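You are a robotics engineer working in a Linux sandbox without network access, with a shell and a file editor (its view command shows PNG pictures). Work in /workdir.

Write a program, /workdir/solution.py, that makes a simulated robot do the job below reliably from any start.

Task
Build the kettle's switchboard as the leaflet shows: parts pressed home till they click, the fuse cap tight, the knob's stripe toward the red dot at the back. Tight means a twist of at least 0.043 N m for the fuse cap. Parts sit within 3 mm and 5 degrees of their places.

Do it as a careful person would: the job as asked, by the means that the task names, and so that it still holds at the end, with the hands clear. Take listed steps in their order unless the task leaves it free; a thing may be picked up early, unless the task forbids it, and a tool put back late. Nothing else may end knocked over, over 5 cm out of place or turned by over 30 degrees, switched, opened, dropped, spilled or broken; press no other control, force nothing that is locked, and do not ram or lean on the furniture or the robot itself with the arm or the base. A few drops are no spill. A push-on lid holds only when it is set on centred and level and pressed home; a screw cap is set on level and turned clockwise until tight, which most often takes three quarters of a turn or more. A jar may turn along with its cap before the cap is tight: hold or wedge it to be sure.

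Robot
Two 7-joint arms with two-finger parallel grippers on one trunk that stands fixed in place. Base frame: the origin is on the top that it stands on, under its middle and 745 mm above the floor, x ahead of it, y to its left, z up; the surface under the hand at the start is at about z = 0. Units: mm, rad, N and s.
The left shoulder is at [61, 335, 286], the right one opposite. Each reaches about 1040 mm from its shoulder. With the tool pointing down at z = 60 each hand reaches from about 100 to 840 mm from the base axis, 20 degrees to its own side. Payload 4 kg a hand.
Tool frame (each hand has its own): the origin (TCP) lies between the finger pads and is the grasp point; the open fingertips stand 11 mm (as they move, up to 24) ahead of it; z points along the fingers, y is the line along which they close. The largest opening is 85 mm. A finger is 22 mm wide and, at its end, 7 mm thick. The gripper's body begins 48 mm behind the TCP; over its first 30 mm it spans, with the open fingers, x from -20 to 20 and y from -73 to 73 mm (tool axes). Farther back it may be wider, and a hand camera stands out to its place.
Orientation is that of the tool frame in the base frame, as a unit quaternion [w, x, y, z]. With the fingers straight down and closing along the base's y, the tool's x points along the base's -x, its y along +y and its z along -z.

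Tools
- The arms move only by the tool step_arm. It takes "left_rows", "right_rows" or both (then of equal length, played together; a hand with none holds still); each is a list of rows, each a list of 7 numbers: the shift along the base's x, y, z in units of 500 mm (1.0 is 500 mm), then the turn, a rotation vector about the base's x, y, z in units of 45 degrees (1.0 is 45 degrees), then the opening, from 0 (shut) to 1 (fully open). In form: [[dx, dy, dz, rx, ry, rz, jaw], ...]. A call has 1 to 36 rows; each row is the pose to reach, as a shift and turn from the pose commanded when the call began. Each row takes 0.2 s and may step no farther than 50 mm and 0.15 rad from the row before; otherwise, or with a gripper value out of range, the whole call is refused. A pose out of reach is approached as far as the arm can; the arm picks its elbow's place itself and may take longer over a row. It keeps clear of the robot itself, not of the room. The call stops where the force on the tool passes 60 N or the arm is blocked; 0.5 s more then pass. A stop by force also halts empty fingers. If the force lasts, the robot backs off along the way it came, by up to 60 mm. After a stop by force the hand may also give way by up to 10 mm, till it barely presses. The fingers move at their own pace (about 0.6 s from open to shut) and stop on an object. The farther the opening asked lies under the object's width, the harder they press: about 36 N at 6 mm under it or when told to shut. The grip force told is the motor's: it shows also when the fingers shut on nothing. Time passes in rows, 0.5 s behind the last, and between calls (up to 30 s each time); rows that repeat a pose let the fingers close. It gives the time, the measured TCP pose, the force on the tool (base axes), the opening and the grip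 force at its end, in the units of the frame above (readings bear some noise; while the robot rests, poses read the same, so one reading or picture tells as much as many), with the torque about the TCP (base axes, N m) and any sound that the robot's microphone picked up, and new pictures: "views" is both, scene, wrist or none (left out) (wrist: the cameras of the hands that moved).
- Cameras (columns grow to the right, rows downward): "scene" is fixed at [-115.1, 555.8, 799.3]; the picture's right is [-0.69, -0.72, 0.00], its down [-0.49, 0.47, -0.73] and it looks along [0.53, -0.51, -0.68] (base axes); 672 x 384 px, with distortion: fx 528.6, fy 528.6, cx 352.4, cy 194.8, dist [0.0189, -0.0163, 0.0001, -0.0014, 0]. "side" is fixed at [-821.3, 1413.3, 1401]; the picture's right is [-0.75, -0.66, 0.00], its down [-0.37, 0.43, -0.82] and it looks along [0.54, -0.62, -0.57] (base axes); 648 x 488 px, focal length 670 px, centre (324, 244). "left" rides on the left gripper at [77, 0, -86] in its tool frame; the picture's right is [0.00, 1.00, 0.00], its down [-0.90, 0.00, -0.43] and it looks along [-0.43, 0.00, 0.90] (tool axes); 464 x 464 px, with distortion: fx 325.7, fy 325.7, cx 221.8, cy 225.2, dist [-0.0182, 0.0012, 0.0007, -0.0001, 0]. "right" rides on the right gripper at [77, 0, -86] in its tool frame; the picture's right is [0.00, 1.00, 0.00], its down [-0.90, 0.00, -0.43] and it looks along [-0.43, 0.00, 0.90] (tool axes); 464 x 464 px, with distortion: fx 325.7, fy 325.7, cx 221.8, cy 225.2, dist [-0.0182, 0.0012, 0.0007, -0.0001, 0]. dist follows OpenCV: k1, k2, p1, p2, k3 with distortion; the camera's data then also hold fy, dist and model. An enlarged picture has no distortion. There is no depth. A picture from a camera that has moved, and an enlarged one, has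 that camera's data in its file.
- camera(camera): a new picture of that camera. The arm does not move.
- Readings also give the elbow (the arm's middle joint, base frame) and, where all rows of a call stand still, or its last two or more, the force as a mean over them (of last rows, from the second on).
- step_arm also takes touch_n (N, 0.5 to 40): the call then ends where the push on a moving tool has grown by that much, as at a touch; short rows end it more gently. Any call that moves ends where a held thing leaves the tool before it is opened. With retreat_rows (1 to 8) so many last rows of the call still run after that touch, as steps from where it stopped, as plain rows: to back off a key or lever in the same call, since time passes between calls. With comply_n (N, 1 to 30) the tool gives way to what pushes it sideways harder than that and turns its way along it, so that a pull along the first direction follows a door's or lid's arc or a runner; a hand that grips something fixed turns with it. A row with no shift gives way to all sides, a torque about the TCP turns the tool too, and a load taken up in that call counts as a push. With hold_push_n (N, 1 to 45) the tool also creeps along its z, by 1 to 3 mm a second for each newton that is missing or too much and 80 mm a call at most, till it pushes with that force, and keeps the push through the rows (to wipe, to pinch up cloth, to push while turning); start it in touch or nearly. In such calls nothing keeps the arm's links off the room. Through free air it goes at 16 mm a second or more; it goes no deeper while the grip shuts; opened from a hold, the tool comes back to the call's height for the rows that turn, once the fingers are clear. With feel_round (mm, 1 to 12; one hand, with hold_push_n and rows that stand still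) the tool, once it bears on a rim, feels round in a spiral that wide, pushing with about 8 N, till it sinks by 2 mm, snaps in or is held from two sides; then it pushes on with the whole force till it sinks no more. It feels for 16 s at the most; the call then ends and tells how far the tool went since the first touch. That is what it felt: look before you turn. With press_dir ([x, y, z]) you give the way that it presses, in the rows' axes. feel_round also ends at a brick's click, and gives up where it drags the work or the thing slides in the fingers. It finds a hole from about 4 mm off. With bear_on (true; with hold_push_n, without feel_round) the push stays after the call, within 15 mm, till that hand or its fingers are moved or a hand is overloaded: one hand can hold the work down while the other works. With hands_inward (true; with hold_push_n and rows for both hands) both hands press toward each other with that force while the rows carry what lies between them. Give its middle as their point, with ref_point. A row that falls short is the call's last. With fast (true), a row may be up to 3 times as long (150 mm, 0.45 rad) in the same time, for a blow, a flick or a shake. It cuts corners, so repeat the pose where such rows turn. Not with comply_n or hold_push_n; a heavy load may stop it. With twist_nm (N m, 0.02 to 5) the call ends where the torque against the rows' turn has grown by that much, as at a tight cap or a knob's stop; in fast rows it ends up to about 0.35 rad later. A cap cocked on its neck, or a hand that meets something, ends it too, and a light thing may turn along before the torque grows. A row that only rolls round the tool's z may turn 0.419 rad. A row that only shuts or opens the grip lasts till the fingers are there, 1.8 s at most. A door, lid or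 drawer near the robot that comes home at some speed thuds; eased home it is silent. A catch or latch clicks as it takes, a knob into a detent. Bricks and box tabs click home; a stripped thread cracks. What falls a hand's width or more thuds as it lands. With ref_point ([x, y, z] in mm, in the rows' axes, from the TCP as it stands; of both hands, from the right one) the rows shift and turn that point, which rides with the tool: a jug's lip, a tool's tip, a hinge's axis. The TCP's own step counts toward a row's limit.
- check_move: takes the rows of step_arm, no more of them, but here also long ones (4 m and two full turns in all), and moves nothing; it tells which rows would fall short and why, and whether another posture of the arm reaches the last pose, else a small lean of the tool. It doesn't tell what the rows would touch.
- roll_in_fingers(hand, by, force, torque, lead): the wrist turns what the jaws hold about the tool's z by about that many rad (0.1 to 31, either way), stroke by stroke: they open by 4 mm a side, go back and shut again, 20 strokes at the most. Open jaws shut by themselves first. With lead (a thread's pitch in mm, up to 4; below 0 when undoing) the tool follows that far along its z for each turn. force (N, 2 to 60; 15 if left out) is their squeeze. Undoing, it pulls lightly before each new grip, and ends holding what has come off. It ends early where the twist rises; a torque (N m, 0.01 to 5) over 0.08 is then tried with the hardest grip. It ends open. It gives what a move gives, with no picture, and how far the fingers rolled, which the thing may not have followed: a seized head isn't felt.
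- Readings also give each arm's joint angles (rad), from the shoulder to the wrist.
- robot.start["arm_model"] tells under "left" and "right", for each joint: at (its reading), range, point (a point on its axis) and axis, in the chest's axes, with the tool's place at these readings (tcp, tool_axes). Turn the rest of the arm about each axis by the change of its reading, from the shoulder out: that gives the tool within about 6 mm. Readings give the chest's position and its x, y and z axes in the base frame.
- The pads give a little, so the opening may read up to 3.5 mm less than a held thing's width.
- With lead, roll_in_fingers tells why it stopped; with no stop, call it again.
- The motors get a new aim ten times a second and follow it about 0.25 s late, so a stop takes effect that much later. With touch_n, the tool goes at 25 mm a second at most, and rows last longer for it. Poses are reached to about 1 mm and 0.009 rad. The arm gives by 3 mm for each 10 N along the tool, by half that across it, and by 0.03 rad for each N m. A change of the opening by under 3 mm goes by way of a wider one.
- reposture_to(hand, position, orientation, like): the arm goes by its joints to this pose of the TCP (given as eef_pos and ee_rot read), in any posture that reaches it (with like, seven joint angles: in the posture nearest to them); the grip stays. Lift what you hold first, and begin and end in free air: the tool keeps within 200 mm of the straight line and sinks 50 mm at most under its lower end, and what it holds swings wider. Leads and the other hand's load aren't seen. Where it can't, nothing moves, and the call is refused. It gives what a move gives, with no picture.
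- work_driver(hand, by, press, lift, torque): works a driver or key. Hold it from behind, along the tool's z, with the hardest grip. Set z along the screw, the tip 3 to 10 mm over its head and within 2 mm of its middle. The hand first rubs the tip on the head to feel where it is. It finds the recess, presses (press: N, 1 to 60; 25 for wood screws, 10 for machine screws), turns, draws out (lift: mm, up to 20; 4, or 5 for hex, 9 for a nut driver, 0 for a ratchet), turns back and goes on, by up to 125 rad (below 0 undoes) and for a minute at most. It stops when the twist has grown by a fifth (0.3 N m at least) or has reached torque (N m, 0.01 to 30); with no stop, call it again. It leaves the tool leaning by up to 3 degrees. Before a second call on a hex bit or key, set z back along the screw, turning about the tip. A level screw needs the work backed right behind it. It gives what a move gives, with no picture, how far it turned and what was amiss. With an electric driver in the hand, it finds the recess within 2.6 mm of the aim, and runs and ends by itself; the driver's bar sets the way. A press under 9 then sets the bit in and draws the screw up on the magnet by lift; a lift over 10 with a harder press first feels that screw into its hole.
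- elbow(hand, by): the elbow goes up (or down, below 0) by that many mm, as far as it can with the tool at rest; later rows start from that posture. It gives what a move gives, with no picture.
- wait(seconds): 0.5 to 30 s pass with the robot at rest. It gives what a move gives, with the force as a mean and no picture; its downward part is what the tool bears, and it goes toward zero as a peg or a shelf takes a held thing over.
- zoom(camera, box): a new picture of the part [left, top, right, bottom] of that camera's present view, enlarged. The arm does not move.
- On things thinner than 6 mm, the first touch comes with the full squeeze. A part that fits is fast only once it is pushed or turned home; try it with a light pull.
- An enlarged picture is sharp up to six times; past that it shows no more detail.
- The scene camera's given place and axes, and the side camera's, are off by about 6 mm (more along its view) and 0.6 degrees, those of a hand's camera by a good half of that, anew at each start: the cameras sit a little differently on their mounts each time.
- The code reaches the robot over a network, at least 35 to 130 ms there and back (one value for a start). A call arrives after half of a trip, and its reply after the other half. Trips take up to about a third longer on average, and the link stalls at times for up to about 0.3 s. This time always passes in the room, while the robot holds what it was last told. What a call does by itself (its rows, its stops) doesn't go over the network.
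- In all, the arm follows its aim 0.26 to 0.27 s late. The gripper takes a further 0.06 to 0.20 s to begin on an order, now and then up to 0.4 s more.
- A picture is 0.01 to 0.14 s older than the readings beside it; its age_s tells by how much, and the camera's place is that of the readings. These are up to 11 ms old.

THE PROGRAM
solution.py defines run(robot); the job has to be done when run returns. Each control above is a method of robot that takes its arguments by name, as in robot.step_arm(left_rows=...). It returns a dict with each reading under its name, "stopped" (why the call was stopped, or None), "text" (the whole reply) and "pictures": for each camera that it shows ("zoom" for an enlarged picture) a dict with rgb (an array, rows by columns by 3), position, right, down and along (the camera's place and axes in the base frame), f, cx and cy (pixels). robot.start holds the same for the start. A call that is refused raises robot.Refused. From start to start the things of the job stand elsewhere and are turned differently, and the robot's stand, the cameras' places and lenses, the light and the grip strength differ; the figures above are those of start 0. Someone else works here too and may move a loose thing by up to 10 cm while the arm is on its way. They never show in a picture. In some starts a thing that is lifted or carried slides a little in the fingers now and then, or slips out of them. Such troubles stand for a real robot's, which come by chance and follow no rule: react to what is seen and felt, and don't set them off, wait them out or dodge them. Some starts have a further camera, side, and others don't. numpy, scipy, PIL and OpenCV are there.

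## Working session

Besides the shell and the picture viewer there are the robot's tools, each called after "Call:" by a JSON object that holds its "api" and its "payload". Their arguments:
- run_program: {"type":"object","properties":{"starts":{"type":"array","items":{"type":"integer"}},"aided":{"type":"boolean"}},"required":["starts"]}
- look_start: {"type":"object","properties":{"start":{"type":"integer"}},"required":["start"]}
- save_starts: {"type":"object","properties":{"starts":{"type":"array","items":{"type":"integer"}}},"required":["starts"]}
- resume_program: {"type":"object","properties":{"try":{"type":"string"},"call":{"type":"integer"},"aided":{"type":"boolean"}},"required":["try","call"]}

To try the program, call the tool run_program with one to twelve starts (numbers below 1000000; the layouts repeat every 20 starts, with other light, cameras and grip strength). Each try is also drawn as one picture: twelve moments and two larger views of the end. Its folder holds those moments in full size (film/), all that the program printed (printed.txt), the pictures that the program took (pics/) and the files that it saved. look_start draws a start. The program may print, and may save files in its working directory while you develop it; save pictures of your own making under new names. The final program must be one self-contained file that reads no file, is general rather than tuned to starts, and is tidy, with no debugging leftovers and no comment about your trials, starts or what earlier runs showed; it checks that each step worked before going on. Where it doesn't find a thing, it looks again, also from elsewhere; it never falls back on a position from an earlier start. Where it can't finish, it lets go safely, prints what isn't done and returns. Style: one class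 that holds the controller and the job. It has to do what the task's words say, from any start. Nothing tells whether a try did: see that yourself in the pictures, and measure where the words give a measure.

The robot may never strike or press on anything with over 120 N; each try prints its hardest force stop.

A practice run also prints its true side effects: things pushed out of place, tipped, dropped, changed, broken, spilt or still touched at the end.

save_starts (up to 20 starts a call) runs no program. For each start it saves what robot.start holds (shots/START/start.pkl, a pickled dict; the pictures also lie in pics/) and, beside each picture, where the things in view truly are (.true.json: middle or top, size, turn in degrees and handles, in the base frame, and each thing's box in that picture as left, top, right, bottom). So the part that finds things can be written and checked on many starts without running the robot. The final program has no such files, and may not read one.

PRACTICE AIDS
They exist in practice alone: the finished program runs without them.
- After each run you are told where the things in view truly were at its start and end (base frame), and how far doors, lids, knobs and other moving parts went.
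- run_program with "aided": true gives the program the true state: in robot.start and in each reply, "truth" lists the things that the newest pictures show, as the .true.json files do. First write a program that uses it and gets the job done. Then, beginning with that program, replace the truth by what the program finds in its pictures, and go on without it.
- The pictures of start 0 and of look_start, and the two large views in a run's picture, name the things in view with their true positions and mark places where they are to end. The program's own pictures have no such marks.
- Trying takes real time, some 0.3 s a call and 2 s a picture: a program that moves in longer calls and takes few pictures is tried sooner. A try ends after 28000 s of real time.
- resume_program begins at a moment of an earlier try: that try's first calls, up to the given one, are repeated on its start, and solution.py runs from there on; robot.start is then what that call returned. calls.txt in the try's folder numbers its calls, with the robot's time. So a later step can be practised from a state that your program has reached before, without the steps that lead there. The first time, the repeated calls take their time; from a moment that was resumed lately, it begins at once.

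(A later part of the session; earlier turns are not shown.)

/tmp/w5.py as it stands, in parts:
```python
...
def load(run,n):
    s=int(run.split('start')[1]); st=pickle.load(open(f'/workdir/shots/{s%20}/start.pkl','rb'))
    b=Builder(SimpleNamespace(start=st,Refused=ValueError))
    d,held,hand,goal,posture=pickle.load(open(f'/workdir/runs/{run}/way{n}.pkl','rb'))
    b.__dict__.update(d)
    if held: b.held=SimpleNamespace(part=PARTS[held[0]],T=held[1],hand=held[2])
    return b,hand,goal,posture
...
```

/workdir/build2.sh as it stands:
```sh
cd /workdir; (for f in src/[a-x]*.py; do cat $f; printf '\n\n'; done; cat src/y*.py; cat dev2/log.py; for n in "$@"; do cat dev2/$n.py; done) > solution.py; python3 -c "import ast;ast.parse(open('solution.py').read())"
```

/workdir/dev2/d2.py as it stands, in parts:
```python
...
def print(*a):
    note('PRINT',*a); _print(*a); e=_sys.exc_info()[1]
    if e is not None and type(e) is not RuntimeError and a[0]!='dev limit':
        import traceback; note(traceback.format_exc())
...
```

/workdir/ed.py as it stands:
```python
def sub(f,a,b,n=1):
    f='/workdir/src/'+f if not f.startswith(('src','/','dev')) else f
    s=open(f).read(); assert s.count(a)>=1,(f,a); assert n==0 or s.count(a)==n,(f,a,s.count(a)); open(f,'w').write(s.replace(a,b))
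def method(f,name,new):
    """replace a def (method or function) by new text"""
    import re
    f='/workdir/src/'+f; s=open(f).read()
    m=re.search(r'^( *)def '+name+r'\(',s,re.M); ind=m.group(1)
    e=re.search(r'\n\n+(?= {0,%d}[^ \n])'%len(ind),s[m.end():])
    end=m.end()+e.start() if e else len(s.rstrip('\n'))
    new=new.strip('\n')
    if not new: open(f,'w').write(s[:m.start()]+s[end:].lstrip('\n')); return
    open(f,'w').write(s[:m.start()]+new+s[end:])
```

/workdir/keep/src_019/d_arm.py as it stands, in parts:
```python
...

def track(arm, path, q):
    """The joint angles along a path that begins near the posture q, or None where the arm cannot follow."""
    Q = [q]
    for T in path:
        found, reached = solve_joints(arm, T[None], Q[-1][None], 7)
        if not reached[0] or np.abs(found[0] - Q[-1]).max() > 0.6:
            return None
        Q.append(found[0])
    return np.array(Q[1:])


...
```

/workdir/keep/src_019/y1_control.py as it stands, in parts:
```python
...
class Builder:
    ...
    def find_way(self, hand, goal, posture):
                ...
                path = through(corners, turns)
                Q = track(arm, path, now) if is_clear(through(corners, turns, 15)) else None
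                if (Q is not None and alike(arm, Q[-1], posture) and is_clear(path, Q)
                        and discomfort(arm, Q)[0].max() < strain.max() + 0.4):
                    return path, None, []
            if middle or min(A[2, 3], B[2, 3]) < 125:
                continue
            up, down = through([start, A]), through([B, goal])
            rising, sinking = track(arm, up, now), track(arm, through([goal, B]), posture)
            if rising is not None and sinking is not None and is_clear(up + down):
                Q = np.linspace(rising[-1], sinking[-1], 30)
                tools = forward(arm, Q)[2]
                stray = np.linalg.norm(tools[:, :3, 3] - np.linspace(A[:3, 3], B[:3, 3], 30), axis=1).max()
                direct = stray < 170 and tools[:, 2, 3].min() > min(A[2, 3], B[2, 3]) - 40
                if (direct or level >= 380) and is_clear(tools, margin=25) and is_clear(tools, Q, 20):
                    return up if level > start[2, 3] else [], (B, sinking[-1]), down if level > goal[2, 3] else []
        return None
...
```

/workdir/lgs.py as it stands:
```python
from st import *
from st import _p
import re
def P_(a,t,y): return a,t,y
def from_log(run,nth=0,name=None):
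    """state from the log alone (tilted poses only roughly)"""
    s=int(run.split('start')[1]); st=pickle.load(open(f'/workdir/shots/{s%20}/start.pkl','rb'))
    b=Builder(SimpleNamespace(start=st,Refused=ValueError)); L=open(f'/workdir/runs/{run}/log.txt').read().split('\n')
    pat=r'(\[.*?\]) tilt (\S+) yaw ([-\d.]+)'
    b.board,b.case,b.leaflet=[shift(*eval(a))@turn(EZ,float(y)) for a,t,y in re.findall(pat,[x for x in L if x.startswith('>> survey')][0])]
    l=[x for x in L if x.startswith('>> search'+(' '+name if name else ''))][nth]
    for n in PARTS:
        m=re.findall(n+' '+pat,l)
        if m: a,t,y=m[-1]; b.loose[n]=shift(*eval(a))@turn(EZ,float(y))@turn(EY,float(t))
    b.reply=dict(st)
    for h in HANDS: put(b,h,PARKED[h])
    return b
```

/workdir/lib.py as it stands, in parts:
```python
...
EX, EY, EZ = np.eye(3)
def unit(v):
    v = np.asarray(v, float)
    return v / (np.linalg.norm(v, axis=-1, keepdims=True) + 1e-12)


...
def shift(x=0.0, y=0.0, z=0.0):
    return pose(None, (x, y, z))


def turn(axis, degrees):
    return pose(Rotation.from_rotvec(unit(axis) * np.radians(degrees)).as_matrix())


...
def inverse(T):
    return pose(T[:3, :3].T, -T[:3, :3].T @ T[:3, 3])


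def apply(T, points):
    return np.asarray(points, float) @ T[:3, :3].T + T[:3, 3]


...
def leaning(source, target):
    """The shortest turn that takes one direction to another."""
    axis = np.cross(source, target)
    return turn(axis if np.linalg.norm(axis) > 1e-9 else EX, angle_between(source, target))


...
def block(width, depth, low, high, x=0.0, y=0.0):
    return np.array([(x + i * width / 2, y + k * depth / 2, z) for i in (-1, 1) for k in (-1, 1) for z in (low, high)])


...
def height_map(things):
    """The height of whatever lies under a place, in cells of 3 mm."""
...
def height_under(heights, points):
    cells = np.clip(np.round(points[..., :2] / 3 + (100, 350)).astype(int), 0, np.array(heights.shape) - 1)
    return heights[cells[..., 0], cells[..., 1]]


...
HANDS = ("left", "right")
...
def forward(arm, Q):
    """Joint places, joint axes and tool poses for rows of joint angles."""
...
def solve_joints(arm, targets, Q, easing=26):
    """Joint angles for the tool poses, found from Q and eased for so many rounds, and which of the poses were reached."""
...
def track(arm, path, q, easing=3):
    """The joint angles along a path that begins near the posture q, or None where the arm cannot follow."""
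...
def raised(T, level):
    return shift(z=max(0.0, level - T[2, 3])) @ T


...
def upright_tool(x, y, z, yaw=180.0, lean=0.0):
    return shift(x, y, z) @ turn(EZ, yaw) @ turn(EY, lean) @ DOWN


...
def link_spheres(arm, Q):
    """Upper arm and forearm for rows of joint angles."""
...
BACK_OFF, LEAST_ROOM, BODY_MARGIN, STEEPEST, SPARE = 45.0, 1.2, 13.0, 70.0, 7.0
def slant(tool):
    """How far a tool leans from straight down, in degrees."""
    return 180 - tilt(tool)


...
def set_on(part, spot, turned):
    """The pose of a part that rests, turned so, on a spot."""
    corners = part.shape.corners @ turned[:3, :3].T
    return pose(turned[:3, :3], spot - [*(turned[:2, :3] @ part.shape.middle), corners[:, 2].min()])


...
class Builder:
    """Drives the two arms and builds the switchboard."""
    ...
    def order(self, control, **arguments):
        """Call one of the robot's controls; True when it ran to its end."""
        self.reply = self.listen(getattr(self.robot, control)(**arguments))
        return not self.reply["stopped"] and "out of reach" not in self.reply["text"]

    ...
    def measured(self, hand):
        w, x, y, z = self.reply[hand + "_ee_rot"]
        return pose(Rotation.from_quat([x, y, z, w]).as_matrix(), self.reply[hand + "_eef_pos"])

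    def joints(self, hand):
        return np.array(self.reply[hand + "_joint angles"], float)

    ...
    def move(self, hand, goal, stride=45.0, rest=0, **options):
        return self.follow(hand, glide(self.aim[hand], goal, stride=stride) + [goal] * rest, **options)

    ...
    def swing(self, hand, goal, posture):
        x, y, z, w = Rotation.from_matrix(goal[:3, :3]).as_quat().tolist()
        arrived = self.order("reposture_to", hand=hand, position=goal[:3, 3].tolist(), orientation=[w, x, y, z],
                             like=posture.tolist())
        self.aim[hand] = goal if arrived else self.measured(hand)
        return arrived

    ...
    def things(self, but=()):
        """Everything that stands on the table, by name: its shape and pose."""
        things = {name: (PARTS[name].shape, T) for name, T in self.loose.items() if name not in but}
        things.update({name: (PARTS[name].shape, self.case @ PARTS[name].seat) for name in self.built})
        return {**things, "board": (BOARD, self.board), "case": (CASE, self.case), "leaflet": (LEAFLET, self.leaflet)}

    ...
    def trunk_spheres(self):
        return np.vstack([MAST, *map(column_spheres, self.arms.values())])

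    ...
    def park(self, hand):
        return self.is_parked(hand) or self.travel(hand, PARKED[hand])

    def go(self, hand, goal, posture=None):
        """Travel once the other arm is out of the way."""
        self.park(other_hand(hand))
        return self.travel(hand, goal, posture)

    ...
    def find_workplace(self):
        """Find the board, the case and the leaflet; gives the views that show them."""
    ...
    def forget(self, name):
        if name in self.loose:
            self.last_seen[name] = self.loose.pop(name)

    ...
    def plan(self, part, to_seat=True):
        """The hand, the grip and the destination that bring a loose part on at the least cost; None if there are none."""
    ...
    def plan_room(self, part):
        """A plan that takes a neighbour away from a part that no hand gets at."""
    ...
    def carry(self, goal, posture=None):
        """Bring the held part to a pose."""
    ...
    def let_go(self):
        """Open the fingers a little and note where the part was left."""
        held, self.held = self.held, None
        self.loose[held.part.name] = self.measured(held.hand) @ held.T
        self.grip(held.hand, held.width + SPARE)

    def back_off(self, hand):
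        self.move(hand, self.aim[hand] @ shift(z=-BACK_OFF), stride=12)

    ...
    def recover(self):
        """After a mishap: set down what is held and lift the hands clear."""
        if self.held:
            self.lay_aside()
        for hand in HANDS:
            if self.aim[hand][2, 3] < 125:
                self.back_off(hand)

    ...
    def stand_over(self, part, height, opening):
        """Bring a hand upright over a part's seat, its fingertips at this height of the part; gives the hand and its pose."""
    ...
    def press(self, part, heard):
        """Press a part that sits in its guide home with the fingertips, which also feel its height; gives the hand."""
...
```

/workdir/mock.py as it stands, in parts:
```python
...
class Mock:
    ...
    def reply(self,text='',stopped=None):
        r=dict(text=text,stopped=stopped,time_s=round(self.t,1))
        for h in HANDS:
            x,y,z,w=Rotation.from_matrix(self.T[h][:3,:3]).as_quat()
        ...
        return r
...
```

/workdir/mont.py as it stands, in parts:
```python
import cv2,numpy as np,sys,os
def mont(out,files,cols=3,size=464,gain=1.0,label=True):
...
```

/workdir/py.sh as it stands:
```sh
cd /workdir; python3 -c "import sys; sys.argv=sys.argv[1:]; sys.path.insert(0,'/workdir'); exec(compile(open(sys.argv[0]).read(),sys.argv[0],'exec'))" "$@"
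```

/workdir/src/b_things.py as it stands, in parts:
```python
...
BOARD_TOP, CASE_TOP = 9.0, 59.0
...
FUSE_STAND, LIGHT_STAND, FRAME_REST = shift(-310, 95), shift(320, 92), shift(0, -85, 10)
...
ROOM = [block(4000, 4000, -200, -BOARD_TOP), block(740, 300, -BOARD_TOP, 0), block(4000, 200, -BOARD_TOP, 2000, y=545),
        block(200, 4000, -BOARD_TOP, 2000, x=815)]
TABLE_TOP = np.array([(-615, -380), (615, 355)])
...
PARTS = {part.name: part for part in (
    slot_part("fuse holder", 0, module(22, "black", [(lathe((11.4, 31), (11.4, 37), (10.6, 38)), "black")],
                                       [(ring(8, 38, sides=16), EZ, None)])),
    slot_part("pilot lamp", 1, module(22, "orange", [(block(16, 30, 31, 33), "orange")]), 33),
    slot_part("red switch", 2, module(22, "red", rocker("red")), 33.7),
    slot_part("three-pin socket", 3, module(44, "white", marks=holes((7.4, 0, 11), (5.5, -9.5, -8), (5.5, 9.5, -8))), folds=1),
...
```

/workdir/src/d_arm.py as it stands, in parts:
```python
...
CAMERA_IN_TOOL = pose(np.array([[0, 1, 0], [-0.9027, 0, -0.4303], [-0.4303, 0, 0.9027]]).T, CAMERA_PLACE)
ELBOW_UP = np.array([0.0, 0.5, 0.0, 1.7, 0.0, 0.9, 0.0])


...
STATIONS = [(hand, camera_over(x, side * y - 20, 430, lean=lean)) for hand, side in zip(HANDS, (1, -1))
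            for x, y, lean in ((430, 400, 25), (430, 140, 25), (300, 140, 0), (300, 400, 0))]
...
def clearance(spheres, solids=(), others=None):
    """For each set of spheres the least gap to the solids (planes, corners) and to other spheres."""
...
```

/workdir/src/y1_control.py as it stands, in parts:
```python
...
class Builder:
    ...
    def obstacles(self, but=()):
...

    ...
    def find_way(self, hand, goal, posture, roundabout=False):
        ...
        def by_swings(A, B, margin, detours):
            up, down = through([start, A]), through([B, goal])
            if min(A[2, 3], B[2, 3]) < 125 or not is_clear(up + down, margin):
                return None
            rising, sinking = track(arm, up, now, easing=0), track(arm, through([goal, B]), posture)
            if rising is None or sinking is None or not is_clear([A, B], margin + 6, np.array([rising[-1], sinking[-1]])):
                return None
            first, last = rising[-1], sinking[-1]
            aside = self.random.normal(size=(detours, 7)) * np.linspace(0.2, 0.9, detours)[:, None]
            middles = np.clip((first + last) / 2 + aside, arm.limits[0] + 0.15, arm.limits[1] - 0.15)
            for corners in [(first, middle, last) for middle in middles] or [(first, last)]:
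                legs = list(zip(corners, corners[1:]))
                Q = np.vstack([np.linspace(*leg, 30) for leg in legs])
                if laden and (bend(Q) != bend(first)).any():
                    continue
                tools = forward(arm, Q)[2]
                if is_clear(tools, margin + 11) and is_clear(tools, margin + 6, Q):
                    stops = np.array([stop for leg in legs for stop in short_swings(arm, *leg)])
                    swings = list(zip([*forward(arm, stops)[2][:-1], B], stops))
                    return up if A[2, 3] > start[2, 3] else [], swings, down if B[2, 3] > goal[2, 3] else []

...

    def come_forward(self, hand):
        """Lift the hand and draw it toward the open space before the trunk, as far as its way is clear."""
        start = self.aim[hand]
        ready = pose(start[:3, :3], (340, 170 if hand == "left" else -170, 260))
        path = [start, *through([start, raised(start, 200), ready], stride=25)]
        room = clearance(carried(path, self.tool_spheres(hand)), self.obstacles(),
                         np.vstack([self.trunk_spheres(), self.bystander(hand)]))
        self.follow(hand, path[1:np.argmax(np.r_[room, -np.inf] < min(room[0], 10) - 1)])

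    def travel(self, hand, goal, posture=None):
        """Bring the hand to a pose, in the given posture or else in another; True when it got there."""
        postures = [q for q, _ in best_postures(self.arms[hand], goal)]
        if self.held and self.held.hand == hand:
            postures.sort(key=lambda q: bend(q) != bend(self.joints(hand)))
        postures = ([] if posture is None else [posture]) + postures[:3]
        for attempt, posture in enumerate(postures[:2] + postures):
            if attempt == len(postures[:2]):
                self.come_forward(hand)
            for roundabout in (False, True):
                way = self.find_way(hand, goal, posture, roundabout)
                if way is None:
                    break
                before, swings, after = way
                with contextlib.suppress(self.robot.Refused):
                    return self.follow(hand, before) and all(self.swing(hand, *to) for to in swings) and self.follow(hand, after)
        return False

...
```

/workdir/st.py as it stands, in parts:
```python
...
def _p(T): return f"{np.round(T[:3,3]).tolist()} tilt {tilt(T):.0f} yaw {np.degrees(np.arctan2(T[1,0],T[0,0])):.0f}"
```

```bash
cd /workdir && cat > /tmp/ik1.py <<'EOF'
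from dbg import *
D=[]
for r in ('030_start19','030_start16'):
    arm,data=pickle.load(open(f'/workdir/runs/{r}/ik.pkl','rb')); D+=[(arm,d) for d in data]
    print(r,data[0]['hand'],len(data),sum(not d['ok'] for d in data))
    for d in data:
        if not d['path']: print('wait',d['q1']-d['q0'])
def el(arm,q): return forward(arm,q[None])[0][0,3]
for e in (0,1,2,3):
  for lo,hi in ((1,3),(4,20)):
    E=[]
    for arm,d in D:
        if not d['ok'] or not lo<=len(d['path'])<=hi: continue
        Q=track(arm,d['path'],d['q0'],e)
        if Q is None: E.append(999); continue
        E.append(np.linalg.norm(el(arm,Q[-1])-el(arm,d['q1'])))
    print(e,lo,hi,len(E),np.percentile(E,[50,75,90,97,100]).round(0))
EOF
sh py.sh /tmp/ik1.py
```

```text
030_start19 right 219 0
wait [0. 0. 0. 0. 0. 0. 0.]
wait [ 0.     0.     0.     0.     0.    -0.001 -0.003]
wait [ 0.     0.     0.002  0.     0.     0.    -0.001]
wait [ 0.002  0.002  0.    -0.002  0.     0.001 -0.002]
wait [0. 0. 0. 0. 0. 0. 0.]
wait [ 0.     0.     0.    -0.002  0.     0.     0.004]
wait [ 0.     0.     0.    -0.002  0.     0.002  0.002]
030_start16 left 262 0
wait [ 0.     0.     0.    -0.002  0.     0.002  0.003]
wait [ 0.     0.    -0.002  0.001  0.    -0.001 -0.002]
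wait [ 0.    -0.002 -0.002  0.002  0.     0.     0.002]
wait [ 0.002 -0.001  0.     0.002  0.    -0.002 -0.006]
wait [ 0.002 -0.004  0.001  0.004  0.    -0.004  0.   ]
wait [ 0.002 -0.002  0.     0.001  0.002 -0.002 -0.005]
wait [-0.002  0.     0.001  0.    -0.001  0.    -0.002]
0 1 3 391 [  2.   3.   5.  16. 999.]
0 4 20 76 [  3.   5.  30. 165. 999.]
1 1 3 391 [  5.  12.  21.  38. 999.]
1 4 20 76 [ 19.  34.  83. 106. 225.]
2 1 3 391 [  9.  21.  37.  68. 999.]
2 4 20 76 [ 24.  51. 115. 145. 241.]
3 1 3 391 [ 12.  28.  47.  91. 999.]
3 4 20 76 [ 28.  61. 129. 171. 250.]
```

```bash
cd /workdir && cat >> /tmp/ik1.py <<'EOF'
print()
for arm,d in D:
    if not d['ok'] or not d['path']: continue
    Q=track(arm,d['path'],d['q0'],0)
    err=999 if Q is None else np.linalg.norm(el(arm,Q[-1])-el(arm,d['q1']))
    if err>14: print(d['hand'][0],len(d['path']),round(err),'dt/row %.2f'%((d['dt']-.6)/len(d['path'])),d['q0'].round(1),d['q1'].round(1),None if Q is None else Q[-1].round(1), 'min|q6| %.2f min|q2| %.2f'%((np.abs(Q[:,5]).min(),np.abs(Q[:,1]).min()) if Q is not None else (0,0)))
EOF
sed -i 's/^for e in (0,1,2,3):/for e in ():/; s/        if not d\[.path.\]: print.*/        pass/' /tmp/ik1.py; sh py.sh /tmp/ik1.py
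```

```text
030_start19 right 219 0
030_start16 left 262 0

r 20 38 dt/row 0.21 [ 0.9  0.6 -0.2  1.9  0.5  1.7 -1.2] [ 0.9 -0.3  0.4  2.4  0.5  0.5  2. ] [ 0.6 -0.3  0.1  2.4  0.4  0.5  2.3] min|q6| 0.49 min|q2| 0.02
r 10 28 dt/row 0.20 [ 0.9 -0.3  0.4  2.4  0.5  0.5  2. ] [ 0.7  0.5  0.5  1.8 -0.   1.7  2.9] [ 0.8  0.5  0.7  1.8 -0.1  1.7  3. ] min|q6| 0.70 min|q2| 0.04
r 20 14 dt/row 0.21 [ 0.7  0.5  0.5  1.8 -0.   1.7  2.9] [ 1.1 -0.1  0.8  2.2 -0.1  1.1  0.1] [ 1.2 -0.2  0.9  2.2 -0.1  1.1  0. ] min|q6| 1.10 min|q2| 0.01
r 20 85 dt/row 0.23 [ 0.6  0.2  0.2  2.2 -0.9  0.7  2.4] [ 1.8  0.9  1.2  1.8 -0.   1.5 -0.6] [ 1.6  0.7  0.8  1.8  0.1  1.6 -0.9] min|q6| 0.70 min|q2| 0.20
r 12 62 dt/row 0.25 [ 0.7  0.3  0.4  2.1 -0.2  1.1  0.2] [ 2.   0.7  0.8  1.9  0.6  1.1 -2.2] [ 1.8  0.6  0.5  1.9  0.7  1.2 -2.3] min|q6| 0.99 min|q2| 0.19
r 3 16 dt/row 0.27 [ 1.4  0.2  0.6  2.   0.3  1.  -1.1] [ 0.8  0.2  0.5  1.9 -0.1  1.1 -0.3] [ 1.   0.2  0.7  1.9 -0.1  1.1 -0.3] min|q6| 0.98 min|q2| 0.13
r 10 14 dt/row 0.38 [ 0.8  0.2  0.5  1.9 -0.1  1.1 -0.3] [ 0.8 -0.2  0.7  2.5 -0.5  0.7  1.4] [ 0.7 -0.2  0.6  2.5 -0.6  0.7  1.4] min|q6| 0.73 min|q2| 0.02
r 3 17 dt/row 0.30 [ 0.8 -0.2  0.7  2.5 -0.5  0.7  1.4] [ 0.5 -0.2  0.2  2.4 -0.5  0.6  0.8] [ 0.7 -0.2  0.4  2.5 -0.4  0.5  0.7] min|q6| 0.53 min|q2| 0.23
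r 3 17 dt/row 0.27 [ 0.5 -0.2  0.2  2.4 -0.5  0.6  0.8] [ 0.  -0.2 -0.3  2.4 -0.4  0.4  0.2] [ 0.2 -0.2 -0.2  2.4 -0.2  0.4  0. ] min|q6| 0.39 min|q2| 0.21
r 3 22 dt/row 0.20 [ 0.  -0.2 -0.3  2.4 -0.4  0.4  0.2] [-0.6 -0.3 -1.   2.4 -0.3  0.3 -0.3] [-0.5 -0.3 -0.9  2.4 -0.1  0.3 -0.6] min|q6| 0.29 min|q2| 0.22
r 3 21 dt/row 0.27 [-0.2  0.  -0.6  2.1  0.   1.  -0.4] [ 0.3  0.4 -0.6  1.9  0.3  1.3 -1.1] [ 0.2  0.4 -0.7  1.9  0.3  1.3 -1.2] min|q6| 1.08 min|q2| 0.15
r 6 999 dt/row 0.23 [ 0.3  0.3 -0.   1.6 -0.1  1.4 -2.9] [ 0.8  0.3 -0.1  1.9  0.3  0.9 -3.1] None min|q6| 0.00 min|q2| 0.00
r 3 42 dt/row 0.20 [ 0.3  0.7 -1.1  2.   1.   1.7 -1.1] [ 0.4  0.7 -0.9  2.   1.   1.8 -0.7] [ 0.3  0.8 -1.   2.   1.   1.9 -0.8] min|q6| 1.80 min|q2| 0.69
r 1 18 dt/row 0.20 [ 0.4  0.7 -0.9  2.   1.   1.8 -0.7] [ 0.4  0.7 -0.8  2.   1.   1.8 -0.6] [ 0.4  0.7 -0.9  2.   1.   1.8 -0.6] min|q6| 1.83 min|q2| 0.72
r 20 999 dt/row 0.21 [-0.3  0.3 -1.1  1.9  0.3  1.2 -0.9] [ 0.6  1.  -0.9  1.3  0.6  2.   1. ] None min|q6| 0.00 min|q2| 0.00
r 7 19 dt/row 0.34 [ 0.6  1.  -0.9  1.3  0.6  2.   1. ] [ 0.4  0.4 -0.7  2.3  0.9  1.3  0.3] [ 0.4  0.5 -0.8  2.3  1.   1.3  0.2] min|q6| 1.32 min|q2| 0.47
r 2 999 dt/row 0.20 [ 1.2  0.5 -0.1  1.6  0.4  1.5 -2.9] [ 1.4  0.5  0.2  1.6  0.3  1.5 -3.1] None min|q6| 0.00 min|q2| 0.00
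r 5 78 dt/row 0.26 [ 1.4  0.1  0.2  2.1  0.6  0.8 -1.3] [ 1.6 -0.4  1.3  2.2  0.3  0.6 -0.4] [ 1.4 -0.3  1.3  2.2 -0.1  0.6  0.1] min|q6| 0.50 min|q2| 0.02
r 19 20 dt/row 0.22 [ 1.3  0.1  0.9  2.1 -0.1  1.   1. ] [ 1.6  0.3  1.2  2.2 -0.7  0.9 -1.2] [ 1.6  0.4  1.3  2.2 -0.8  1.  -1.2] min|q6| 0.90 min|q2| 0.11
l 8 26 dt/row 0.47 [ 0.7  0.1  0.2  1.9 -0.   1.1 -0.5] [-0.2  0.2  0.2  2.2 -0.8  1.2  1.7] [ 0.   0.2  0.6  2.2 -0.8  1.3  1.7] min|q6| 0.99 min|q2| 0.01
l 3 999 dt/row 0.23 [ 0.8  0.3  0.2  1.9 -0.2  1.1  2.8] [ 0.6  0.4 -0.1  1.8 -0.   1.   3.1] None min|q6| 0.00 min|q2| 0.00
l 3 999 dt/row 0.20 [ 0.6  0.4 -0.1  1.8 -0.   1.   3.1] [ 0.3  0.5 -0.7  1.8  0.4  1.   3.1] None min|q6| 0.00 min|q2| 0.00
l 3 19 dt/row 0.67 [ 0.7  0.  -0.3  2.4  1.4  0.4  0.2] [ 1.  -0.2  0.2  2.4  0.5  0.4  1.1] [ 0.7 -0.1 -0.   2.4  0.3  0.4  1.2] min|q6| 0.32 min|q2| 0.06
l 3 15 dt/row 0.23 [1.  0.1 0.2 2.2 0.4 1.  1.8] [1.4 0.3 0.2 2.2 0.7 1.1 1.2] [1.3 0.3 0.1 2.2 0.7 1.2 1.2] min|q6| 1.04 min|q2| 0.14
l 12 191 dt/row 0.27 [ 0.7  0.4  0.3  1.8 -0.4  1.4  1.7] [ 2.2  0.8  1.4  2.3  1.2  0.1 -0.9] [ 1.7  0.4  0.6  2.3  1.6  0.7 -1.3] min|q6| 0.59 min|q2| 0.12
l 3 68 dt/row 0.33 [ 1.8  1.   1.2  1.7 -0.1  1.5 -0.4] [ 1.8  1.   1.1  1.8 -0.   1.4 -0.9] [ 1.9  1.2  1.3  1.8 -0.2  1.5 -0.7] min|q6| 1.46 min|q2| 1.09
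l 9 31 dt/row 0.41 [ 2.6 -0.3  1.8  1.9  0.3  1.2 -0.9] [ 2.9 -0.4  2.   1.9  0.2  1.3 -2.2] [ 3.  -0.3  2.2  1.9  0.2  1.3 -2. ] min|q6| 1.19 min|q2| 0.29
```

```bash
cd /workdir && cat > dev2/wall.py <<'EOF'

def run(robot):
    b=Builder(robot)
    for hand in HANDS: b.move(hand, raised(b.aim[hand],330))
    for hand in HANDS*2: b.park(hand)
    b.find_workplace(); print('board',b.board[:3,3].round())
    hand='right'; arm=b.arms[hand]
    for z,x in ((150,330),(260,400)):
        T=upright_tool(x,-420,z); b.go(hand,T)
        q=solve_joints(arm,T[None],np.array([[-0.9,0.6,-0.5,2.1,0.2,0.7,b.joints(hand)[6]]]),0)[0]
        q=solve_joints(arm,T[None],q,0)[0][0]; b.swing(hand,T,q)
        for i in range(40):
            b.order('elbow',hand=hand,by=-10); b.aim[hand]=b.measured(hand)
            L=link_spheres(arm,b.joints(hand))[0]; 
            hit='leant' in b.reply['text'] or b.reply['stopped']
            if hit or i%5==0: print(i,b.reply[hand+'_elbow'],'model elbow',L[7,:3].round(),'least y',(L[:,1]-L[:,3]).min().round(),b.reply['text'][-200:].replace('\n','|') if hit else '')
            if hit: break
        b.order('elbow',hand=hand,by=150); b.aim[hand]=b.measured(hand)
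EOF
sh build2.sh wall
cat >> /tmp/ik1.py <<'EOF'
print()
X=[]
for arm,d in D:
    if not d['ok'] or not d['path']: continue
    Q=track(arm,d['path'],d['q0'],0)
    if Q is None: continue
    Q=np.vstack([d['q0'],Q]); err=np.linalg.norm(el(arm,Q[-1])-el(arm,d['q1']))
    X.append((err,np.abs(np.diff(Q,axis=0)).max(1).sum(),np.abs(np.diff(Q,axis=0))[:,:6].max(1).sum()))
X=np.array(X)
for k in (1,2):
    print(np.percentile(np.maximum(0,X[:,0]-8)/X[:,k],[90,97,99,99.7,100]).round(0))
EOF
sh py.sh /tmp/ik1.py | tail -2
```

```text
[  0.  11.  34. 106. 214.]
[  0.  22.  57. 226. 432.]
```

Call:
{"api": "run_program", "payload": {"starts": [19,5], "aided": true}}

```text
start 19: the program ran to its end; ended at 126 s after 99 calls; force stops 0; side effects: none; picture: runs/031_start19/film.png
truly, at the start (base frame, mm): fuse middle [385.0, 250.0, 27.0], turned -90.0 degrees; fuse holder middle [153.0, 354.0, 11.0], turned -64.0 degrees; pilot lamp middle [108.0, -8.0, 11.0], turned 165.0 degrees; red switch middle [306.0, -313.0, 26.0], turned 93.0 degrees; three-pin socket middle [463.0, 268.0, 20.0], turned 129.0 degrees; white switch middle [157.0, 175.0, 26.0], turned 105.0 degrees; two-pin socket middle [199.0, 247.0, 25.0], turned -25.0 degrees; timer unit middle [326.0, -460.0, 21.0], turned 142.0 degrees; cover frame middle [205.0, -60.0, 24.0], turned -90.0 degrees; fuse cap middle [365.0, 307.0, 20.0], turned -55.0 degrees; timer knob middle [322.0, -358.0, 18.0], turned 59.0 degrees; night light middle [196.0, -441.0, 25.0], turned -174.0 degrees; leaflet middle [560.0, -160.0, 133.0], turned -90.0 degrees; switchboard case middle [330.0, -60.0, 34.0], turned -90.0 degrees; green work board middle [290.0, -60.0, 14.0], turned -90.0 degrees
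truly, at the end (base frame, mm): fuse middle [385.0, 250.0, 27.0], turned -90.0 degrees; fuse holder middle [153.0, 354.0, 11.0], turned -64.0 degrees; pilot lamp middle [108.0, -8.0, 11.0], turned 165.0 degrees; red switch middle [306.0, -313.0, 26.0], turned 93.0 degrees; three-pin socket middle [463.0, 268.0, 20.0], turned 129.0 degrees; white switch middle [157.0, 175.0, 26.0], turned 105.0 degrees; two-pin socket middle [199.0, 247.0, 25.0], turned -25.0 degrees; timer unit middle [326.0, -460.0, 21.0], turned 142.0 degrees; cover frame middle [205.0, -60.0, 24.0], turned -90.0 degrees; fuse cap middle [365.0, 307.0, 20.0], turned -55.0 degrees; timer knob middle [322.0, -358.0, 18.0], turned 59.0 degrees; night light middle [196.0, -441.0, 25.0], turned -174.0 degrees; leaflet middle [560.0, -160.0, 133.0], turned -90.0 degrees; switchboard case middle [330.0, -60.0, 34.0], turned -90.0 degrees
board [291. -57.   9.]
0 [120.2, -433.8, 687.4] model elbow [ 117. -435.  690.] least y -495.0 
5 [110.1, -531.7, 653.0] model elbow [ 110. -532.  652.] least y -592.0 
10 [115.2, -598.4, 604.1] model elbow [ 118. -600.  604.] least y -660.0 
15 [136.5, -649.4, 549.9] model elbow [ 136. -648.  551.] least y -708.0 
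20 [136.5, -649.4, 549.9] model elbow [ 136. -649.  550.] least y -709.0 
25 [136.5, -649.4, 549.9] model elbow [ 136. -649.  550.] least y -709.0 
30 [136.5, -649.4, 549.9] model elbow [ 136. -649.  550.] least y -709.0 
35 [136.5, -649.4, 549.9] model elbow [ 136. -649.  550.] least y -709.0 
0 [108.9, -429.9, 695.3] model elbow [ 110. -429.  692.] least y -489.0 
5 [114.3, -523.5, 654.8] model elbow [ 115. -522.  656.] least y -582.0 
10 [139.5, -587.7, 608.8] model elbow [ 137. -587.  610.] least y -647.0 
15 [178.3, -639.6, 544.9] model elbow [ 176. -640.  545.] least y -700.0 
20 [230.6, -668.6, 470.7] model elbow [ 231. -667.  472.] least y -727.0 
25 [272.9, -666.4, 420.9] model elbow [ 272. -667.  423.] least y -727.0 
30 [272.9, -666.4, 420.9] model elbow [ 273. -667.  422.] least y -727.0 
35 [272.9, -666.4, 420.9] model elbow [ 273. -667.  422.] least y -727.0

start 5: the program ran to its end; ended at 118 s after 97 calls; force stops 0; side effects: none; picture: runs/031_start5/film.png
truly, at the start (base frame, mm): fuse middle [385.0, 200.0, 27.0], turned -90.0 degrees; fuse holder middle [78.0, 110.0, 19.0], turned -146.0 degrees; pilot lamp middle [190.0, -337.0, 26.0], turned -38.0 degrees; red switch middle [303.0, -280.0, 26.0], turned -109.0 degrees; three-pin socket middle [178.0, 166.0, 25.0], turned -112.0 degrees; white switch middle [188.0, 86.0, 26.0], turned -175.0 degrees; two-pin socket middle [180.0, 233.0, 25.0], turned 177.0 degrees; timer unit middle [312.0, -345.0, 30.0], turned -61.0 degrees; cover frame middle [205.0, -110.0, 24.0], turned -90.0 degrees; fuse cap middle [257.0, 213.0, 20.0], turned 111.0 degrees; timer knob middle [404.0, -335.0, 18.0], turned -52.0 degrees; night light middle [409.0, -517.0, 25.0], turned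 -159.0 degrees; switchboard case middle [330.0, -110.0, 34.0], turned -90.0 degrees; leaflet middle [559.0, -197.0, 133.0], turned -90.0 degrees; green work board middle [290.0, -110.0, 14.0], turned -90.0 degrees
truly, at the end (base frame, mm): fuse middle [385.0, 200.0, 27.0], turned -90.0 degrees; fuse holder middle [78.0, 110.0, 19.0], turned -146.0 degrees; pilot lamp middle [190.0, -337.0, 26.0], turned -38.0 degrees; red switch middle [303.0, -280.0, 26.0], turned -109.0 degrees; three-pin socket middle [178.0, 166.0, 25.0], turned -112.0 degrees; white switch middle [188.0, 86.0, 26.0], turned -175.0 degrees; two-pin socket middle [180.0, 233.0, 25.0], turned 177.0 degrees; timer unit middle [312.0, -345.0, 30.0], turned -61.0 degrees; cover frame middle [205.0, -110.0, 24.0], turned -90.0 degrees; fuse cap middle [257.0, 213.0, 20.0], turned 111.0 degrees; timer knob middle [404.0, -335.0, 18.0], turned -52.0 degrees; night light middle [409.0, -517.0, 25.0], turned -159.0 degrees; leaflet middle [559.0, -197.0, 133.0], turned -90.0 degrees; switchboard case middle [330.0, -110.0, 34.0], turned -90.0 degrees; green work board middle [290.0, -110.0, 14.0], turned -90.0 degrees; steeping pan middle [245.0, 820.0, 25.0], turned -90.0 degrees
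board [ 291. -108.    9.]
0 [122.7, -399.1, 697.6] model elbow [ 126. -400.  696.] least y -473.0 
5 [122.7, -399.1, 697.6] model elbow [ 126. -400.  696.] least y -473.0 
10 [107.7, -510.5, 664.9] model elbow [ 107. -511.  663.] least y -571.0 
15 [112.3, -576.5, 623.5] model elbow [ 111. -576.  624.] least y -636.0 
20 [134.3, -639.6, 559.2] model elbow [ 131. -642.  560.] least y -702.0 
25 [135.0, -650.7, 546.9] model elbow [ 135. -650.  549.] least y -710.0 
30 [135.0, -650.7, 546.9] model elbow [ 135. -650.  549.] least y -710.0 
35 [135.0, -650.7, 546.9] model elbow [ 135. -650.  549.] least y -710.0 
0 [107.2, -429.1, 692.2] model elbow [ 111. -430.  692.] least y -490.0 
5 [113.9, -524.9, 654.5] model elbow [ 116. -525.  655.] least y -585.0 
10 [141.9, -593.2, 606.8] model elbow [ 139. -591.  607.] least y -651.0 
15 [177.6, -642.5, 544.1] model elbow [ 179. -642.  543.] least y -702.0 
20 [235.7, -669.5, 469.8] model elbow [ 233. -667.  469.] least y -727.0 
25 [269.5, -668.9, 422.3] model elbow [ 269. -668.  426.] least y -728.0 
30 [269.5, -668.9, 422.3] model elbow [ 269. -668.  426.] least y -728.0 
35 [269.5, -668.9, 422.3] model elbow [ 269. -668.  426.] least y -728.0
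```

View /workdir/start0/pics/000_side.png

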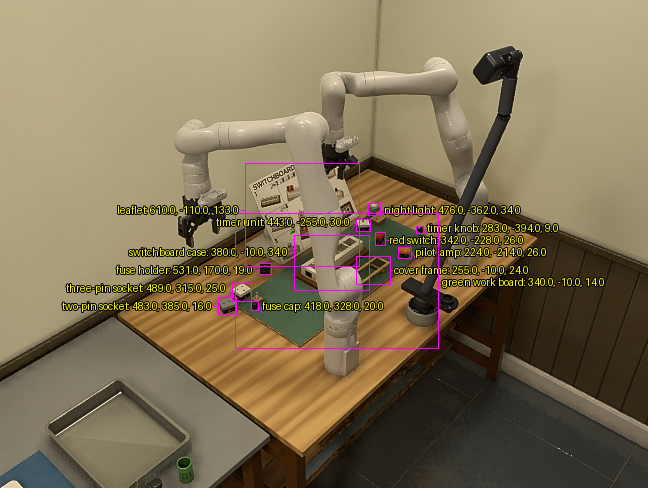

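```bash
cd /workdir && cat > /tmp/e15.py <<'EOF'
from ed import *
method('d_arm.py','track','''def track(arm, path, q):
    """The joint angles along a path from the posture q, or None where the arm cannot follow. In rows it moves them the least."""
    Q = [q]
    for T in path:
        found, reached = solve_joints(arm, T[None], Q[-1][None], easing=0)
        if not reached[0] or np.abs(found[0] - Q[-1]).max() > 0.6:
            return None
        Q.append(found[0])
    return np.array(Q[1:])
''')
sub('y1_control.py',"track(arm, up, now, easing=0)","track(arm, up, now)")
sub('b_things.py',"block(200, 4000, -BOARD_TOP, 2000, x=815)","block(200, 4000, -BOARD_TOP, 2000, x=795)")
sub('y1_control.py','''    def come_forward(self, hand):''','''    def steer(self, hand, path):
        """Play rows in legs, the shorter the nearer the elbow is to anything, and stop short where it strays toward that."""
        arm, solids = self.arms[hand], self.obstacles()
        while path:
            ahead = track(arm, path, self.joints(hand))
            if ahead is None:
                return False
            Q = np.vstack([self.joints(hand), ahead])
            links = link_spheres(arm, Q)[:, 2:]
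            room = clearance(links, solids)
            links[1:, 5, 3] += ELBOW_DOUBT * np.abs(np.diff(Q, axis=0)).max(1).cumsum()
            count = max(1, np.argmax(np.r_[clearance(links[1:, 5:6], solids), -1] < 0))
            if room.min() < min(room[0] - 1, 0) or not self.follow(hand, path[:count]):
                return False
            path = path[count:]
        return True

    def come_forward(self, hand):''')
sub('y1_control.py',"        self.follow(hand, path[1:np.argmax(np.r_[room, -np.inf] < min(room[0], 10) - 1)])",
"""        for T in path[1:np.argmax(np.r_[room, -np.inf] < min(room[0], 10) - 1)]:
            if not self.steer(hand, [T]):
                break""")
sub('y1_control.py','''                with contextlib.suppress(self.robot.Refused):
                    return self.follow(hand, before) and all(self.swing(hand, *to) for to in swings) and self.follow(hand, after)
''','''                reply = self.reply
                with contextlib.suppress(self.robot.Refused):
                    if self.steer(hand, before) and all(self.swing(hand, *to) for to in swings) and self.steer(hand, after):
                        return True
                if self.reply is not reply and self.reply["stopped"]:
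                    return False
''')
sub('d_arm.py',"ELBOW_UP = np.array([0.0, 0.5, 0.0, 1.7, 0.0, 0.9, 0.0])","ELBOW_UP = np.array([0.0, 0.5, 0.0, 1.7, 0.0, 0.9, 0.0])\nELBOW_DOUBT = 150.0  # mm that the elbow may stray from the way foreseen, for each rad that the joints turn")
EOF
sh py.sh /tmp/e15.py
cat > kin.py <<'EOF'
from lgs import *
from lgs import _p
import time,collections
def lying(o,top,t):
    d=unit(np.array([top[0],top[1],0.])); yaw=np.degrees(np.arctan2(d[1],d[0]))
    return shift(*o)@turn(EZ,yaw)@turn(EY,t)
def rig(b):
    b.stat=collections.Counter(); b.least=1e9
    def setq(h,q):
        T=forward(b.arms[h],q[None])[2][0]; x,y,z,w=Rotation.from_matrix(T[:3,:3]).as_quat()
        b.reply=dict(b.reply); b.reply.update({h+'_eef_pos':T[:3,3].tolist(),h+'_ee_rot':[w,x,y,z],h+'_joint angles':q.tolist(),h+'_width':b.held.width if b.held and b.held.hand==h else b.opening[h],'stopped':None,'text':''})
        L=link_spheres(b.arms[h],q)[0]; b.least=min(b.least,(L[:,1]-L[:,3]).min()-(b.board[1,3]-715))
    def follow(h,path,**o):
        q=b.joints(h)
        if len(path): b.stat['calls']+=1+(len(path)-1)//20; b.stat['rows']+=len(path)
        for T in path:
            r,ok=solve_joints(b.arms[h],T[None],q[None],0)
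            for k in range(30):
                if ok[0]: break
                r,ok=solve_joints(b.arms[h],T[None],r,0)
            if not ok[0]: b.stat['short']+=1; b.aim[h]=b.measured(h); return False
            q=r[0]; setq(h,q); b.aim[h]=T
        return True
    def swing(h,goal,posture):
        b.stat['swings']+=1; setq(h,solve_joints(b.arms[h],goal[None],posture[None],0)[0][0]); b.aim[h]=goal; return True
    b.follow,b.swing=follow,swing
    cf=b.come_forward
    def come(h): b.stat['come']+=1; cf(h)
    b.come_forward=come
def job(b,names,verbose=False):
    out=[]
    for name in names:
        part=PARTS[name]; b.failures=[]
        for i in range(8):
            try:
                p=b.plan(part) or b.plan_room(part)
                if verbose: print('  ',p.part.name,p.hand,f"cost {p.cost:.2f} w {p.width:.0f} slant {slant(b.loose[p.part.name]@p.grasp):.0f}",'seat' if p.goal.seat is not None else 'rest',_p(p.goal.T))
                h=p.hand; T=b.loose[p.part.name]; b.failures.append((h,T@p.grasp)); b.opening[h]=min(85,p.width+p.spare)
                if not b.go(h,T@p.grasp@shift(z=-BACK_OFF),p.first_posture): raise RuntimeError('to')
                b.move(h,T@p.grasp,stride=12); b.forget(p.part.name); b.opening[h]=0
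                b.held=SimpleNamespace(hand=h,part=p.part,T=inverse(p.grasp),width=p.width,sure=True)
                b.move(h,shift(z=30)@b.aim[h],stride=8)
                if p.goal.seat is None:
                    b.carry(shift(z=35)@p.goal.T,p.second_posture); b.move(h,p.goal.T@p.grasp,stride=10); b.let_go(); b.loose[p.part.name]=shift(z=-.6)@p.goal.T; b.back_off(h); b.stat['regrip']+=1; continue
                b.carry(shift(z=42-part.seat[2,3])@b.case@p.goal.seat,p.second_posture); b.move(h,p.goal.T@p.grasp,stride=10); b.let_go()
                h,tool=b.stand_over(part,part.press[1]+15,part.press[0]); b.forget(name); b.built.append(name); b.move(h,shift(z=15)@b.aim[h]); break
            except RuntimeError as e:
                out.append(f'{name}: {e}')
                if 'no hand can' in str(e): b.built.append(name); break
                if b.held:
                    n=b.held.part.name; b.recover(); b.loose[n]=b.last_seen[n]
                else: b.recover()
        else: out.append(name+' FAILED'); b.forget(name); b.built.append(name)
    return out
EOF
cat > /tmp/k1.py <<'EOF'
from kin import *
import os
runs={}
for d in sorted(os.listdir('/workdir/runs')):
    if d[:3] in('023','024','027','028','029') and os.path.exists(f'/workdir/runs/{d}/log.txt'): runs[int(d.split('start')[1])%20]=d
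for s in [int(a) for a in sys.argv[1:]]:
    if s not in runs: continue
    b=from_log(runs[s]); rig(b); t=time.process_time()
    b.loose['cover frame']=b.board@FRAME_REST; b.loose['fuse']=b.board@FUSE_STAND
    for h,st in STATIONS: 
        if not b.go(h,st): print('station fails')
    out=job(b,[n for n in PARTS if n in b.loose])
    print(s,len(b.built),dict(b.stat),'least',round(b.least),out,round(time.process_time()-t),flush=True)
EOF
(timeout 560 sh py.sh /tmp/k1.py 0 1 2 3 4 5 6 7 8 9 > /tmp/k1a.txt 2>&1 &  sleep 3; timeout 560 sh py.sh /tmp/k1.py 10 11 12 13 14 15 16 17 18 19 > /tmp/k1b.txt 2>&1; wait); cat /tmp/k1a.txt /tmp/k1b.txt | cut -c1-300
```

```text
0 12 {'calls': 127, 'rows': 608, 'swings': 6} least 133 [] 49
1 12 {'calls': 133, 'rows': 636, 'swings': 5, 'regrip': 1} least 132 [] 66
2 12 {'calls': 144, 'rows': 741, 'swings': 3, 'regrip': 3} least 220 [] 87
3 12 {'calls': 133, 'rows': 686, 'swings': 3, 'regrip': 1, 'short': 1} least 162 [] 53
4 12 {'calls': 121, 'rows': 565, 'swings': 3} least 233 [] 52
5 12 {'calls': 123, 'rows': 585, 'swings': 5} least 232 [] 61
6 12 {'calls': 119, 'rows': 573, 'swings': 2} least 232 [] 57
7 12 {'calls': 126, 'rows': 636, 'swings': 2} least 83 [] 68
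8 12 {'calls': 129, 'rows': 604, 'swings': 5, 'regrip': 1} least 57 [] 60
10 12 {'calls': 150, 'rows': 750, 'swings': 6, 'regrip': 3} least 119 [] 70
11 12 {'calls': 151, 'rows': 793, 'swings': 6, 'regrip': 3} least 83 [] 66
12 12 {'calls': 130, 'rows': 664, 'swings': 2, 'regrip': 1} least 74 [] 77
13 12 {'calls': 152, 'rows': 793, 'swings': 5, 'regrip': 2} least 83 [] 87
14 12 {'calls': 124, 'rows': 606, 'swings': 4} least 132 [] 48
15 12 {'calls': 144, 'rows': 762, 'swings': 3, 'regrip': 2} least 131 [] 74
16 12 {'calls': 121, 'rows': 575, 'swings': 6} least 183 [] 64
```

```bash
cd /workdir && cat > /tmp/k2.py <<'EOF'
from kin import *
import os
runs={}
for d in sorted(os.listdir('/workdir/runs')):
    if d[:3] in('023','024','027','028','029') and os.path.exists(f'/workdir/runs/{d}/log.txt'): runs[int(d.split('start')[1])%20]=d
for seed in range(int(sys.argv[1]),int(sys.argv[2])):
    rng=np.random.default_rng(seed); s=int(rng.choice(list(runs)))
    b=from_log(runs[s]); rig(b); t=time.process_time()
    b.loose['cover frame']=b.board@FRAME_REST; b.loose['fuse']=b.board@FUSE_STAND
    names=list(PARTS); k=int(rng.choice([0,1,2,3,4,5,6,8,9,10,11])); name=names[k]; part=PARTS[name]
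    for n in names[:k]: b.loose.pop(n,None); b.built.append(n)
    b.loose.pop(name,None); H=height_map(b.things()); solids=[x for x in b.obstacles() if x[1][:,2].max()>10]
    while True:
        spot=np.array([rng.uniform(70,540),b.board[1,3]+rng.uniform(-480,460),0]); spot[2]=height_under(H,spot)
        up=[EX,-EX,EY,-EY,-EZ][rng.integers(5 if part.stand is None else 2 if part.is_round else 4)]
        if part.is_round and abs(up[1]): up=EX
        T=set_on(part,spot,turn(EZ,rng.uniform(0,360))@leaning(up,EZ))
        pts=apply(T,part.shape.points)
        if spot[2]<10 and np.ptp(height_under(H,pts))<1 and clearance(np.c_[pts,np.zeros(len(pts))],solids,b.trunk_spheres())>10: break
    b.loose[name]=T
    out=job(b,[name],len(sys.argv)>3)
    if out or b.least<30 or b.stat['short'] or b.stat['come'] or b.stat['regrip']>2: print(seed,s,name,_p(T),dict(b.stat),'least',round(b.least),[o.split(': ')[-1] for o in out],round(time.process_time()-t),flush=True)
    else: print('ok',flush=True)
EOF
(timeout 560 sh py.sh /tmp/k2.py 0 100 > /tmp/k1a.txt 2>&1 &  sleep 3; timeout 560 sh py.sh /tmp/k2.py 100 200 > /tmp/k1b.txt 2>&1; wait); cat /tmp/k1a.txt /tmp/k1b.txt | grep -c '^ok';  cat /tmp/k1a.txt /tmp/k1b.txt | grep -v '^ok' | cut -c1-260
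```

```text
2
Traceback (most recent call last):
  File "<string>", line 1, in <module>
    import sys; sys.argv=sys.argv[1:]; sys.path.insert(0,'/workdir'); exec(compile(open(sys.argv[0]).read(),sys.argv[0],'exec'))
                                                                      ~~~~^^^^^^^^^^^^^^^^^^^^^^^^^^^^^^^^^^^^^^^^^^^^^^^^^^^^^^
  File "/tmp/k2.py", line 22, in <module>
    if out or b.least<30 or b.stat['short'] or b.stat['come'] or b.stat['regrip']>2: print(seed,s,name,_p(T),dict(b.stat),'least',round(b.least),[o.split(': ')[-1] for o in out],round(time.process_time()-t),flush=True)
                                                                                                       ^^
NameError: name '_p' is not defined. Did you mean: 'np'?
Traceback (most recent call last):
  File "<string>", line 1, in <module>
    import sys; sys.argv=sys.argv[1:]; sys.path.insert(0,'/workdir'); exec(compile(open(sys.argv[0]).read(),sys.argv[0],'exec'))
                                                                      ~~~~^^^^^^^^^^^^^^^^^^^^^^^^^^^^^^^^^^^^^^^^^^^^^^^^^^^^^^
  File "/tmp/k2.py", line 22, in <module>
    if out or b.least<30 or b.stat['short'] or b.stat['come'] or b.stat['regrip']>2: print(seed,s,name,_p(T),dict(b.stat),'least',round(b.least),[o.split(': ')[-1] for o in out],round(time.process_time()-t),flush=True)
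                                                                                                       ^^
NameError: name '_p' is not defined. Did you mean: 'np'?
```

```bash
cd /workdir && sed -i 's/^import os$/import os\nfrom st import _p/' /tmp/k2.py && (timeout 560 sh py.sh /tmp/k2.py 0 100 > /tmp/k1a.txt 2>&1 &  sleep 3; timeout 560 sh py.sh /tmp/k2.py 100 200 > /tmp/k1b.txt 2>&1; wait); cat /tmp/k1a.txt /tmp/k1b.txt | grep -c '^ok';  cat /tmp/k1a.txt /tmp/k1b.txt | grep -v '^ok' | sed -e "s/'calls': [0-9]*, 'rows': [0-9]*, //" -e "s/'//g" -e 's/\.0//g'| cut -c1-200
```

```text
50
0 9 fuse [204, -568, 3] tilt 90 yaw -67 {regrip: 3, swings: 2} least 221 [] 20
10 16 night light [170, 214, 26] tilt 90 yaw -175 {regrip: 3, swings: 1} least 183 [] 10
18 9 white switch [480, 251, 11] tilt 90 yaw -19 {come: 1, regrip: 2, swings: 1} least 233 [] 25
102 13 pilot lamp [523, 418, 11] tilt 90 yaw -148 {regrip: 8, swings: 10} least 83 [pilot lamp FAILED] 59
107 2 fuse [277, -116, 12] tilt 90 yaw 177 {swings: 1, regrip: 5} least 233 [] 25
110 4 night light [286, 81, 26] tilt 90 yaw 86 {swings: 22, regrip: 5, short: 6, come: 6} least 233 [the way with it is barred, the way with it is barred, the way with it is barred, night light FAILED
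115 6 fuse [140, -10, 3] tilt 90 yaw 148 {} least 1000000000 [no hand can get at it] 2
```

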